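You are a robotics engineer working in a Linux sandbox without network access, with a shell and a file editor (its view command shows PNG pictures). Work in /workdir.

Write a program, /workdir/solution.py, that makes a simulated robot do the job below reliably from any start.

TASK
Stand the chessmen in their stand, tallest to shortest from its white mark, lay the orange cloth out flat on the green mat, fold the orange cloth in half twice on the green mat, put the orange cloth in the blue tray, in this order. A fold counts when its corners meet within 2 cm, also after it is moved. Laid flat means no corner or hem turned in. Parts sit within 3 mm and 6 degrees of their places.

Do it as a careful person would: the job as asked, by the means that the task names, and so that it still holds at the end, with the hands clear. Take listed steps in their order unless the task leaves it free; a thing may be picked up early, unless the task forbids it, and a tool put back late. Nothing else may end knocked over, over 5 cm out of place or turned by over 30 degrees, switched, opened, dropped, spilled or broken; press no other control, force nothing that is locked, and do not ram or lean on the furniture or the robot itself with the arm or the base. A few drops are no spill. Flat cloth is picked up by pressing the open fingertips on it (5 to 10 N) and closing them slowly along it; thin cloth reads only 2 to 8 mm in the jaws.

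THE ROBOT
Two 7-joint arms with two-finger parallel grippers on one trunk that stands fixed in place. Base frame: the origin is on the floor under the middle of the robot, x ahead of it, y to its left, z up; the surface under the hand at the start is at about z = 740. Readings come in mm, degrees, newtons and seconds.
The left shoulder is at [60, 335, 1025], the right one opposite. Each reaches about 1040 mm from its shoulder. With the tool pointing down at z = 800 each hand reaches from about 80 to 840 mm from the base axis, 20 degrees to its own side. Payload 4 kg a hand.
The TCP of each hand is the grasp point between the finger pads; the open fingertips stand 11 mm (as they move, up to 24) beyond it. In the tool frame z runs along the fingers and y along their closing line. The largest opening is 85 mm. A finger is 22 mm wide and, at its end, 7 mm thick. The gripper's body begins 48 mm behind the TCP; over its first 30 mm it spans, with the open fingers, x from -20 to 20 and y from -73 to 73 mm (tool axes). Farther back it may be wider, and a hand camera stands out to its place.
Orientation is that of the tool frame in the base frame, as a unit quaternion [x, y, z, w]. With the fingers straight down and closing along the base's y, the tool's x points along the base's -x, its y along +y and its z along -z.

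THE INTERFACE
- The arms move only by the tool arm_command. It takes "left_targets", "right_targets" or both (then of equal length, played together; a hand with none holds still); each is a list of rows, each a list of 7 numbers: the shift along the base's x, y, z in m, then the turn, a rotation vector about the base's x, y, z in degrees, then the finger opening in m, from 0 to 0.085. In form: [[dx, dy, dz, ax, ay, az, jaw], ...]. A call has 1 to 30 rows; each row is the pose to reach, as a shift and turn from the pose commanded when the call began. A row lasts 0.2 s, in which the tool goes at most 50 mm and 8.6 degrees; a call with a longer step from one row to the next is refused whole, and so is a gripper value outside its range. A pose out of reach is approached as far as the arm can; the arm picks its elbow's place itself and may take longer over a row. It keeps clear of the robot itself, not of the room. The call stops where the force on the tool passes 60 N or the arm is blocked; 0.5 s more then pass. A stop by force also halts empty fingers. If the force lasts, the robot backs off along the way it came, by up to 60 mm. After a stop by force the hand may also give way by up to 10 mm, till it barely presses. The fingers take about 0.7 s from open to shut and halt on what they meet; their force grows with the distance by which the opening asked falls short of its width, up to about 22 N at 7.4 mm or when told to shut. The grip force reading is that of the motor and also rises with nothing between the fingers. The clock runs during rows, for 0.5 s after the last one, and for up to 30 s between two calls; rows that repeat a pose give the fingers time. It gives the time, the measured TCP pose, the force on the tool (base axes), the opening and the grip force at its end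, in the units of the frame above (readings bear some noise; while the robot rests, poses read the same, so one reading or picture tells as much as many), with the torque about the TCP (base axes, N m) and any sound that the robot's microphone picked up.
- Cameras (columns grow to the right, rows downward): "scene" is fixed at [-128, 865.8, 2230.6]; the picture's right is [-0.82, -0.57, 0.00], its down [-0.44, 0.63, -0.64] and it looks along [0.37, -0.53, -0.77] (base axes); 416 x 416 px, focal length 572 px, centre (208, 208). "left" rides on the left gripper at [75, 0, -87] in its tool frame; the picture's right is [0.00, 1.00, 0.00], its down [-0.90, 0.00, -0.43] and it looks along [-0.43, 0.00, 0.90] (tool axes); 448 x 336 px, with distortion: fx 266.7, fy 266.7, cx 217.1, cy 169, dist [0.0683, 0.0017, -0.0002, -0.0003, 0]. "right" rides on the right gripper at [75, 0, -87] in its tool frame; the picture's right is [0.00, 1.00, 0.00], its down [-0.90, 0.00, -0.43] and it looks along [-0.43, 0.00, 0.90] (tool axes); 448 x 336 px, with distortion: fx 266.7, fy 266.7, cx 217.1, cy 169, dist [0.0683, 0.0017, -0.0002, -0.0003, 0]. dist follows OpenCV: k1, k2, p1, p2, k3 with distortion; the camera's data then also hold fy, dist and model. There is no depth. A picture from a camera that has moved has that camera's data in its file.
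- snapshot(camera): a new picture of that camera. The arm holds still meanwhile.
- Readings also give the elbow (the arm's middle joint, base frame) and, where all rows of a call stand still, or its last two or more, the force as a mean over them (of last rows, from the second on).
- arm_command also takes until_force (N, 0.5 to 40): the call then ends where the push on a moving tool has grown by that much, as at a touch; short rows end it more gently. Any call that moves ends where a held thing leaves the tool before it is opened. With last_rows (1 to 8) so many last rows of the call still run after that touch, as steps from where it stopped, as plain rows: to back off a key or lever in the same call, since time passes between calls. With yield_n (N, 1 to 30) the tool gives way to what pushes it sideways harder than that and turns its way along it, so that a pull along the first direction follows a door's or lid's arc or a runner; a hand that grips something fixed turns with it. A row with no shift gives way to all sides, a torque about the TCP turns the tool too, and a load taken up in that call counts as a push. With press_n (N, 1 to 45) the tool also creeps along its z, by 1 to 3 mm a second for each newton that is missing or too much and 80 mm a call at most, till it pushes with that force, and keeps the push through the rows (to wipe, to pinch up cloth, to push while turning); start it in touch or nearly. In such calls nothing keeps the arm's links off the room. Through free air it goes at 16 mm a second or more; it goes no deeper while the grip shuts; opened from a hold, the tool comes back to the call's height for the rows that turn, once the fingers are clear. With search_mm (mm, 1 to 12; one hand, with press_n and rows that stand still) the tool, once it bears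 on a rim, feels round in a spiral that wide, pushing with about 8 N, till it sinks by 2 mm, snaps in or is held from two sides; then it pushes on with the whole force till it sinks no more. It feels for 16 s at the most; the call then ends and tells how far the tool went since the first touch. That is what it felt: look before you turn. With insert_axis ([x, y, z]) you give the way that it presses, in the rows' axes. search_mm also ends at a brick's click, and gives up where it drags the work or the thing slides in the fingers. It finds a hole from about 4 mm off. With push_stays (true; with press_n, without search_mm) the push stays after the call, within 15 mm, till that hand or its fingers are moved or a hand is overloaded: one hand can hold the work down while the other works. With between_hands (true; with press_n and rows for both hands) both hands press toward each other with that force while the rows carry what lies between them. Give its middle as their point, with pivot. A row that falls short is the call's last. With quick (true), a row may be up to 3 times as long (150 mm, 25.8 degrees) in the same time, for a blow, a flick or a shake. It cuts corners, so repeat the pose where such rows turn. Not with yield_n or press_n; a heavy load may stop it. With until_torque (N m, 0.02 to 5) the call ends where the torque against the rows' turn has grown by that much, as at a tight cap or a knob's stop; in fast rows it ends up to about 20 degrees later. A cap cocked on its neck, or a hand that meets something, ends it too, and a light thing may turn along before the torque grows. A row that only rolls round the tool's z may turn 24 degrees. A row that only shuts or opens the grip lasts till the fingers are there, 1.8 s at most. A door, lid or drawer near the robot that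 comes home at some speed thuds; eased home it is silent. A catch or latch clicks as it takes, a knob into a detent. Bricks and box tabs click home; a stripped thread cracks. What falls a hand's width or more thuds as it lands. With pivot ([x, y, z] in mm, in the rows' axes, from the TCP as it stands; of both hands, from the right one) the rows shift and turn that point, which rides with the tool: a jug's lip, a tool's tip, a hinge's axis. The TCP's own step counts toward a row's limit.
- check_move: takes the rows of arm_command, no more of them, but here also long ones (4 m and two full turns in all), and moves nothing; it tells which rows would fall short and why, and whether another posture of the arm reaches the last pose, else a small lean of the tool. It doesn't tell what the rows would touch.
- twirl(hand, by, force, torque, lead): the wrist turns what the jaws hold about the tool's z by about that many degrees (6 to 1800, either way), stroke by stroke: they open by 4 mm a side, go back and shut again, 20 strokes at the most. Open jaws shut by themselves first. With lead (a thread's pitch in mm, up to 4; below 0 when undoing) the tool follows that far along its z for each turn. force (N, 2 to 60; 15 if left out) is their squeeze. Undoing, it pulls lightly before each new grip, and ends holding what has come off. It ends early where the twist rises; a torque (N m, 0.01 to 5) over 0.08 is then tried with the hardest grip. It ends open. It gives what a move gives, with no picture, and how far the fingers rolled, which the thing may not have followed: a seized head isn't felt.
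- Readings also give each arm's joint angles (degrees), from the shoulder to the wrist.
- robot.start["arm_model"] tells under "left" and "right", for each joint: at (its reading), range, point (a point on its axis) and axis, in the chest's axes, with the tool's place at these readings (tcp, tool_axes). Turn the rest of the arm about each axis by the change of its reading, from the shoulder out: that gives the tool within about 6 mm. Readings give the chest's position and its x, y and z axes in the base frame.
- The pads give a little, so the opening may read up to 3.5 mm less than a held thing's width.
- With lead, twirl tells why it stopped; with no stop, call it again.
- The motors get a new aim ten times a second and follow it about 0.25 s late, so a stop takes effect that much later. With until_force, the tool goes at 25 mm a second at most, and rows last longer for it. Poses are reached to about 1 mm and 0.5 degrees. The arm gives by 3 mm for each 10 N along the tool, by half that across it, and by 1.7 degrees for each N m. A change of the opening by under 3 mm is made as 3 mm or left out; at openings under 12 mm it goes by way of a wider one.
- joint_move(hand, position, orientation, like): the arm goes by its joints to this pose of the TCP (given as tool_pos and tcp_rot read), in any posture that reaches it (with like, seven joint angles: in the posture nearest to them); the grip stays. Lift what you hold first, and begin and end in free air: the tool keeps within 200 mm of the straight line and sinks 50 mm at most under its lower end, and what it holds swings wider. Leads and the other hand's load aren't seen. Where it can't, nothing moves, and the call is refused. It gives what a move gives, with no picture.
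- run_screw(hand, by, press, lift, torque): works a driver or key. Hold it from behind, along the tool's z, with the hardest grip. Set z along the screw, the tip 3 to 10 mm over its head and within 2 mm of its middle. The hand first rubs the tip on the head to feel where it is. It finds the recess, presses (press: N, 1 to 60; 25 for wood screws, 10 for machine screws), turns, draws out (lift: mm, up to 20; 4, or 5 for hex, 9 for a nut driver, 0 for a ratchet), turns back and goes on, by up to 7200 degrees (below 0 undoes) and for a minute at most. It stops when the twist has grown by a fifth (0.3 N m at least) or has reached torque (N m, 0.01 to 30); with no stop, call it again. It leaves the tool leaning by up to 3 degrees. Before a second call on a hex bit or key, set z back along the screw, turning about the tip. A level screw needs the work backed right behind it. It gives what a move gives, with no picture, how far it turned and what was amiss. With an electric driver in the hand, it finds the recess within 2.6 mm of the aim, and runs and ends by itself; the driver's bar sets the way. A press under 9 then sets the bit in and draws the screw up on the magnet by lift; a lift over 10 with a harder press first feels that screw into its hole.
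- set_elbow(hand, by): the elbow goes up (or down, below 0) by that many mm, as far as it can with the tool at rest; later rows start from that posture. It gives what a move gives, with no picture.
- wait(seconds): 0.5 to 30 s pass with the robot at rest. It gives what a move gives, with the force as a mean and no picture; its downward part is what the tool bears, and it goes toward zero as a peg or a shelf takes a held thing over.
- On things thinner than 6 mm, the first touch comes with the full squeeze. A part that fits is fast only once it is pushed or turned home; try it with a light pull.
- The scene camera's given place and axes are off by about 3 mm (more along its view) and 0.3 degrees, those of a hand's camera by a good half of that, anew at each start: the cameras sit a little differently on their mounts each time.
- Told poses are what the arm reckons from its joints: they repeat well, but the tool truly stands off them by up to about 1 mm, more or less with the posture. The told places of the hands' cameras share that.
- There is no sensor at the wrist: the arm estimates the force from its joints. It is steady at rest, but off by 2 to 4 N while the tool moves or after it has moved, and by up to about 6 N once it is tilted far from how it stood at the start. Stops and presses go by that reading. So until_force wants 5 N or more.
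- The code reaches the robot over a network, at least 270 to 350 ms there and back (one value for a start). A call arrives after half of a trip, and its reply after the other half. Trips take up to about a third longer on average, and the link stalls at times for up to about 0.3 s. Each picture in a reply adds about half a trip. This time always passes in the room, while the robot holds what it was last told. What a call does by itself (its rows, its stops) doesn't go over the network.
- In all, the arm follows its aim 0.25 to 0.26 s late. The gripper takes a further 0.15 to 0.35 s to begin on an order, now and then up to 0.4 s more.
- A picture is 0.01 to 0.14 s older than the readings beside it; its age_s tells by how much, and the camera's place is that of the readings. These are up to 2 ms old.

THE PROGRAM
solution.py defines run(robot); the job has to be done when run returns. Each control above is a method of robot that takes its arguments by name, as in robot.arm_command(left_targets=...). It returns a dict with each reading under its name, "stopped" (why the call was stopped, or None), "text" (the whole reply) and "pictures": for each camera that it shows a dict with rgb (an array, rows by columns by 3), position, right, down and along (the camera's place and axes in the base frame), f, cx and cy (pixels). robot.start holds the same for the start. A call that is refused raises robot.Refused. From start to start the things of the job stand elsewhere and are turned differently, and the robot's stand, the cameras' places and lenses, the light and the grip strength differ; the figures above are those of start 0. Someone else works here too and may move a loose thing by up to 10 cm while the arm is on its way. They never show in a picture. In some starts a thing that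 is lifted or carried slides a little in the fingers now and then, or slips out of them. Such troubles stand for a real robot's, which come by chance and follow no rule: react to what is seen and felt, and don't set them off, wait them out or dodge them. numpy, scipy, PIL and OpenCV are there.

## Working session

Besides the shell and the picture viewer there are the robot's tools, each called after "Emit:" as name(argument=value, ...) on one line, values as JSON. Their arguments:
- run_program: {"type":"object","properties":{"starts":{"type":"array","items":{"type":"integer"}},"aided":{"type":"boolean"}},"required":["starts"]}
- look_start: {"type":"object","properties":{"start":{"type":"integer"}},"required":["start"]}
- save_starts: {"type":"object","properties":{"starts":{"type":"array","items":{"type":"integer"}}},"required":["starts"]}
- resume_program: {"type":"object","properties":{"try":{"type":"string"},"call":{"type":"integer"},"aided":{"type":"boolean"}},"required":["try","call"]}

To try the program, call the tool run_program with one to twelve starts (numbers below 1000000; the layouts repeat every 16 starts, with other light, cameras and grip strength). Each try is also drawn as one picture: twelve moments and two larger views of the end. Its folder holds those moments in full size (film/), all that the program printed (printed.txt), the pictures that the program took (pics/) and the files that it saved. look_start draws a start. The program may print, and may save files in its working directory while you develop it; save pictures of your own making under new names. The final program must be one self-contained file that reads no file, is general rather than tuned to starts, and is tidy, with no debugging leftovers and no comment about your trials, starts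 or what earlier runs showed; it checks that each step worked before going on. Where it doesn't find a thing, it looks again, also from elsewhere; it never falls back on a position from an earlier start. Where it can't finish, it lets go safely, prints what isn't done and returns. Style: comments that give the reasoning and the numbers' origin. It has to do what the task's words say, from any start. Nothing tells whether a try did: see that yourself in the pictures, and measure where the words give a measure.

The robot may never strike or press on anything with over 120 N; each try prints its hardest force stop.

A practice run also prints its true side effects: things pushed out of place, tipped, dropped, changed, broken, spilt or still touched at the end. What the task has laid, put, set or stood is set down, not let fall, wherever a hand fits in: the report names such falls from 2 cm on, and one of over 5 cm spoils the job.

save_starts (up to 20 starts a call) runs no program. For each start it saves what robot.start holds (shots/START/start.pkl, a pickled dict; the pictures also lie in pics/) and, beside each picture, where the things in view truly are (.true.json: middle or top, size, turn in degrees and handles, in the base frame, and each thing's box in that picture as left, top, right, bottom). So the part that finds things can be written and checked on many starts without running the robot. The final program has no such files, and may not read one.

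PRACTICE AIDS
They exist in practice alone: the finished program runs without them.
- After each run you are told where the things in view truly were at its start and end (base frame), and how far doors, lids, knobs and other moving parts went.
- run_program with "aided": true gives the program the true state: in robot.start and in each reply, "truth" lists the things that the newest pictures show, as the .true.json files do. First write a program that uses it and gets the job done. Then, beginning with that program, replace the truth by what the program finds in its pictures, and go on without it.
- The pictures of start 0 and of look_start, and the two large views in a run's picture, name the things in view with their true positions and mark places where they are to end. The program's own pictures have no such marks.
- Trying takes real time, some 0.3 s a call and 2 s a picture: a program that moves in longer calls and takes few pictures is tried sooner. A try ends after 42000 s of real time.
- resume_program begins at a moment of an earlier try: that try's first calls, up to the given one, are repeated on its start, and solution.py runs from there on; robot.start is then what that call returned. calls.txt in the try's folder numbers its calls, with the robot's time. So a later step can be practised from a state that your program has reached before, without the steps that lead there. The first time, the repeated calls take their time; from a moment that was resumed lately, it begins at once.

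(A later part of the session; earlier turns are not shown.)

View /tmp/chess287.png

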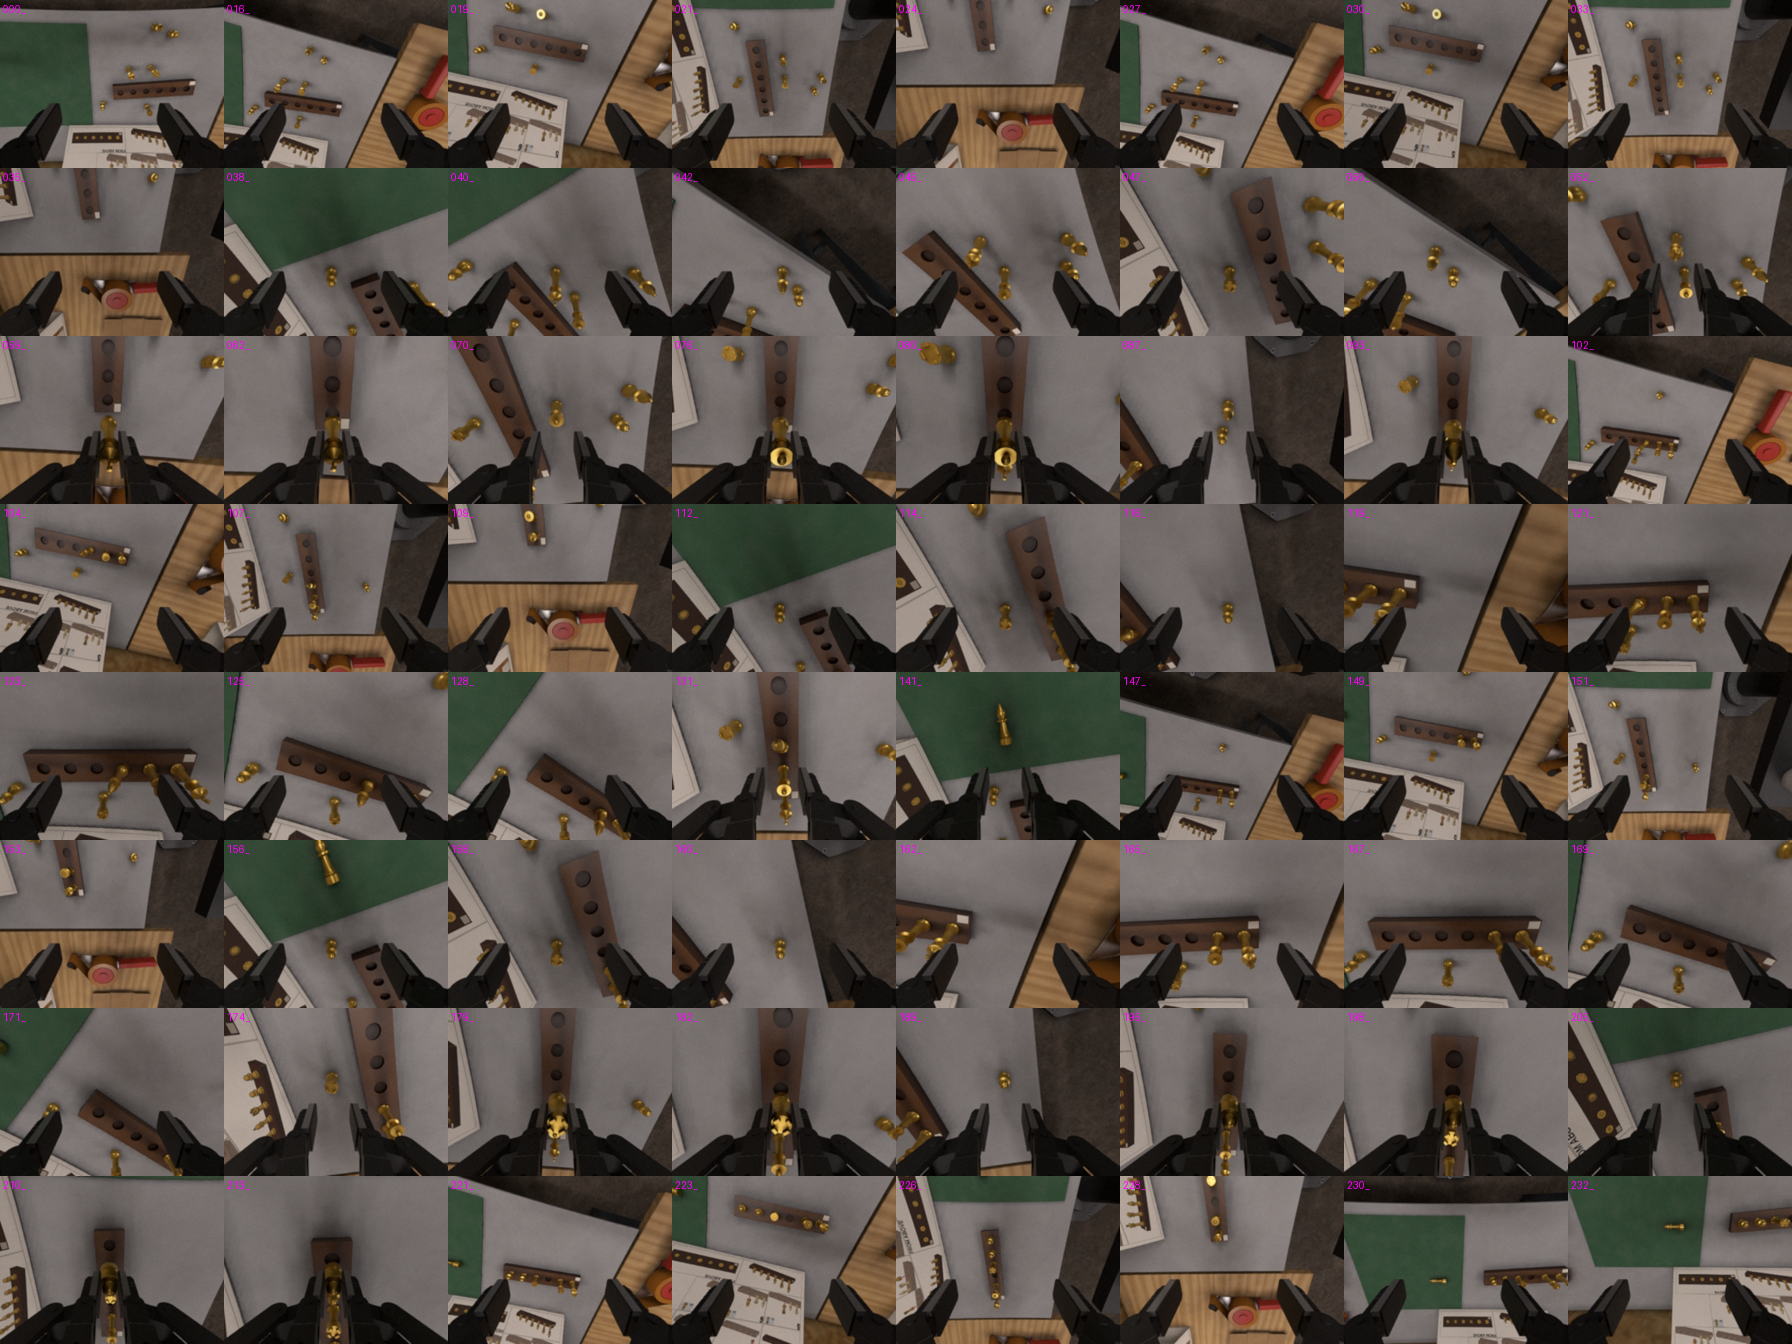

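View /tmp/chess224.png

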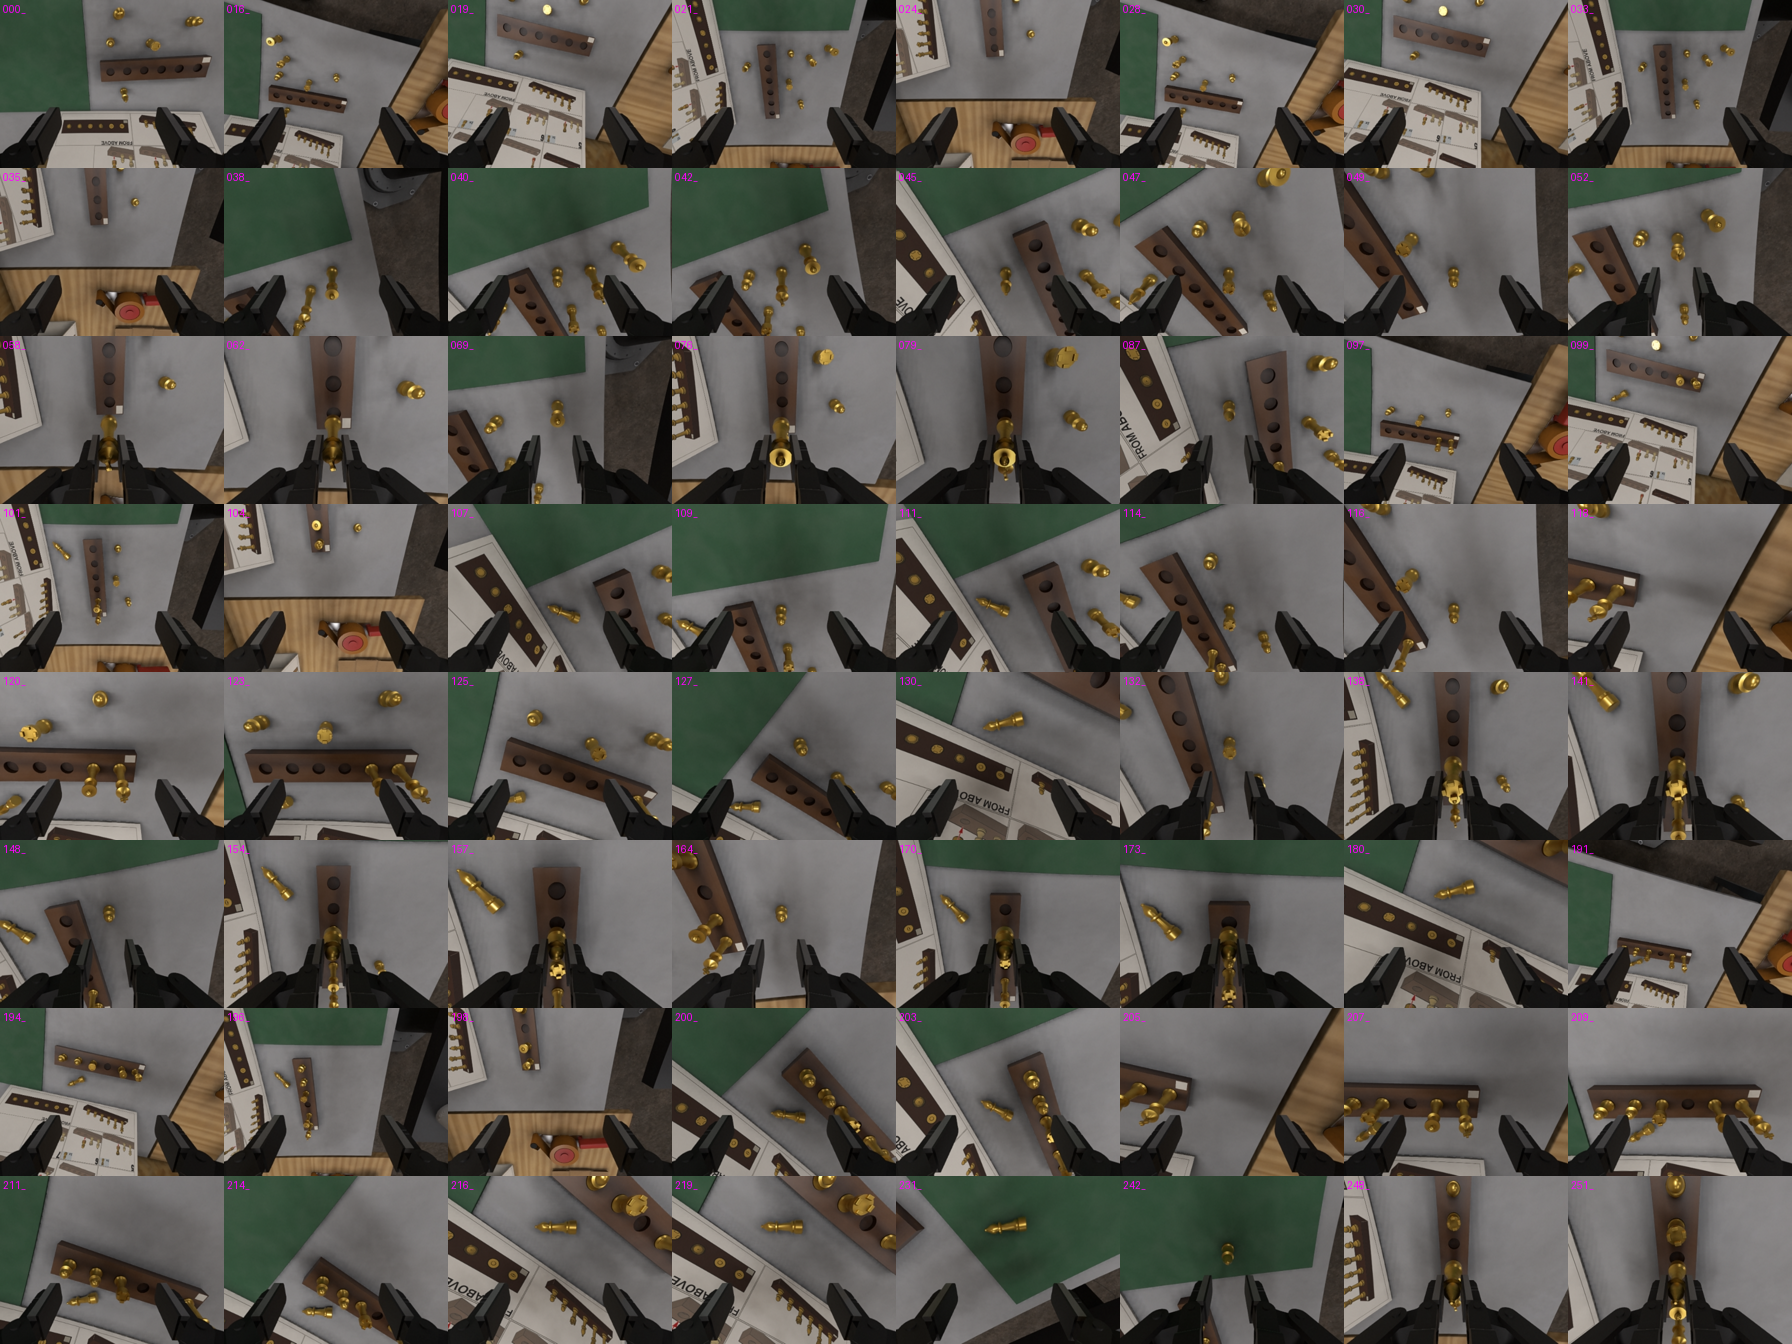

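View /tmp/chess220.png

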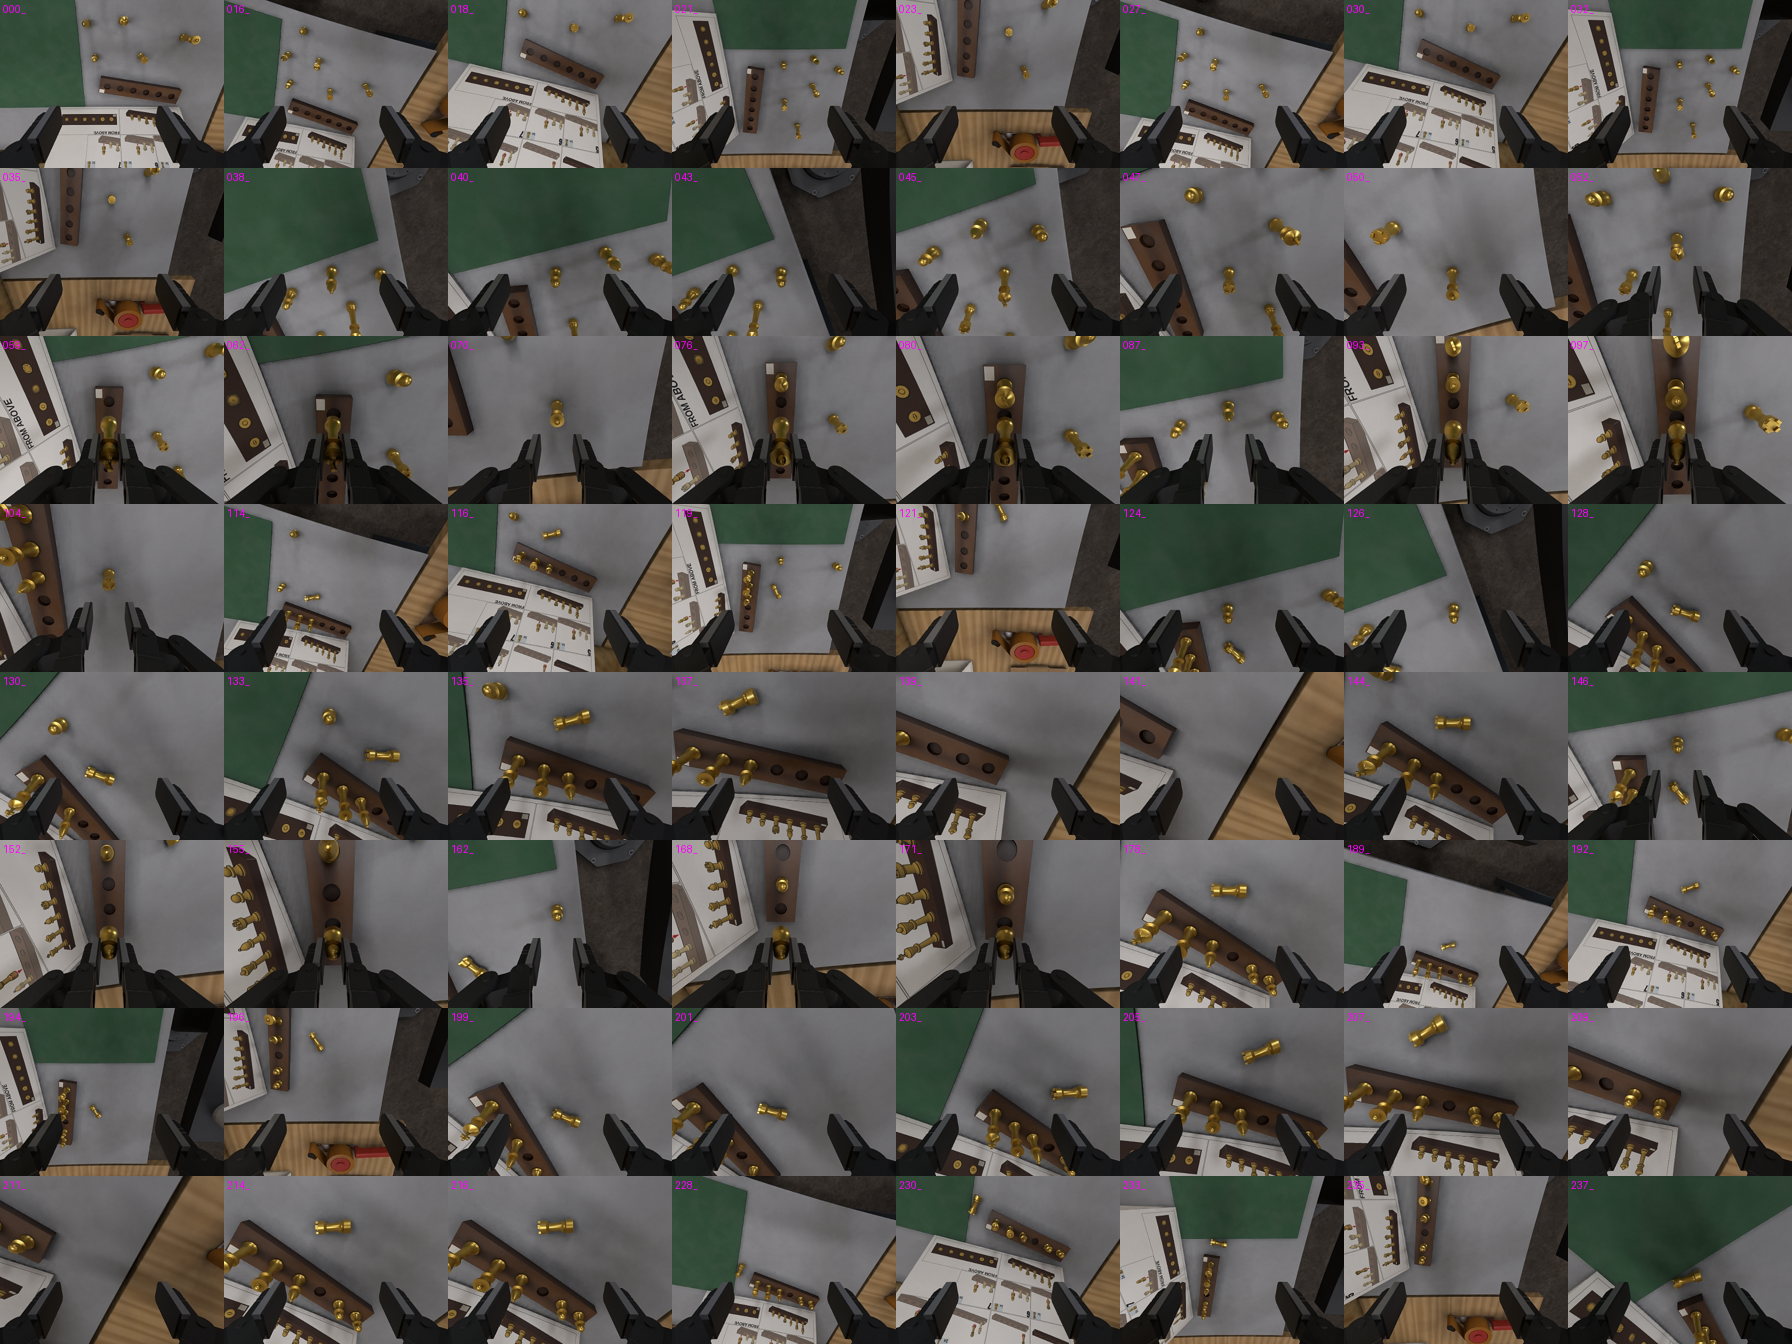

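View /tmp/chess230.png

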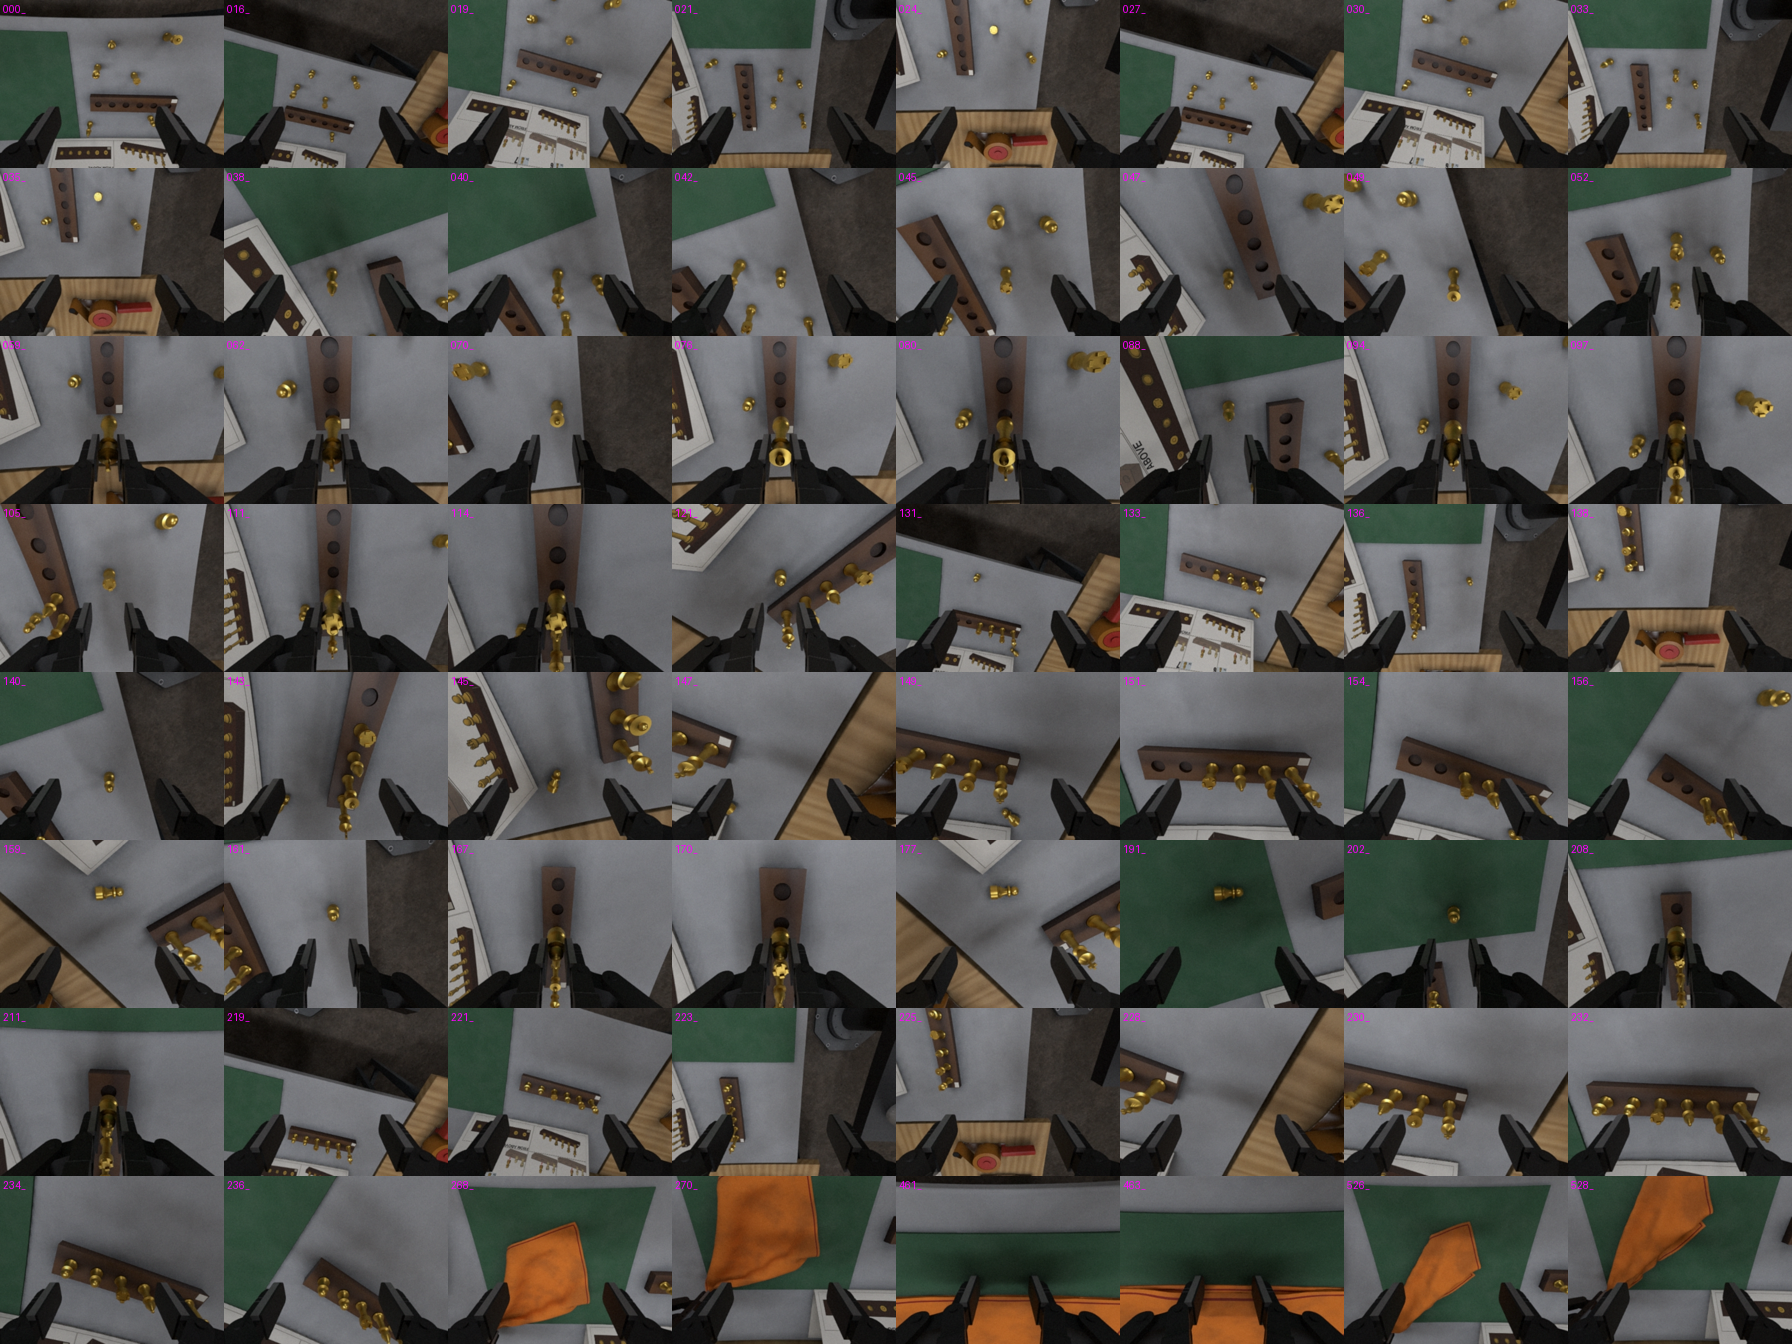

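View /tmp/chess235.png

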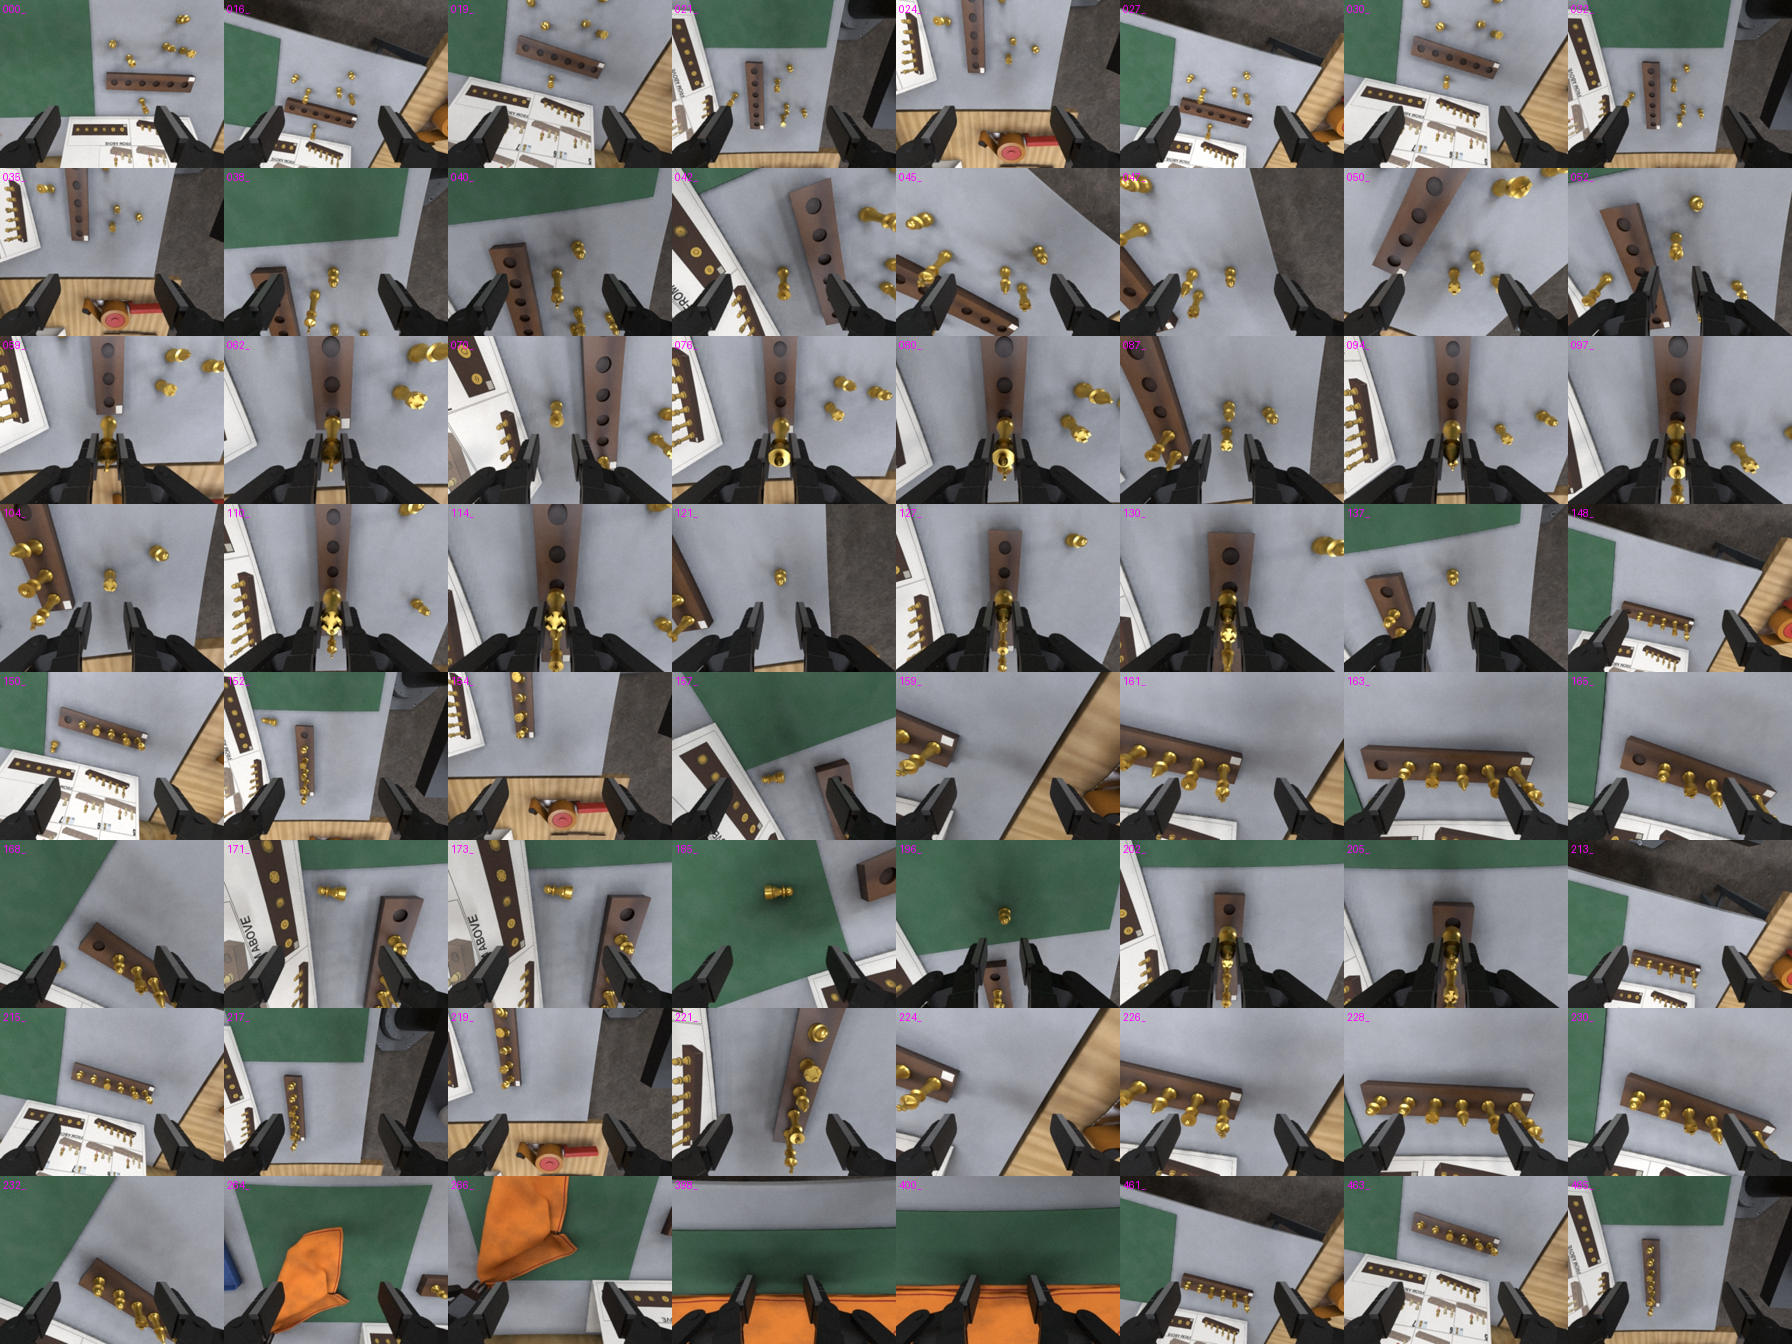

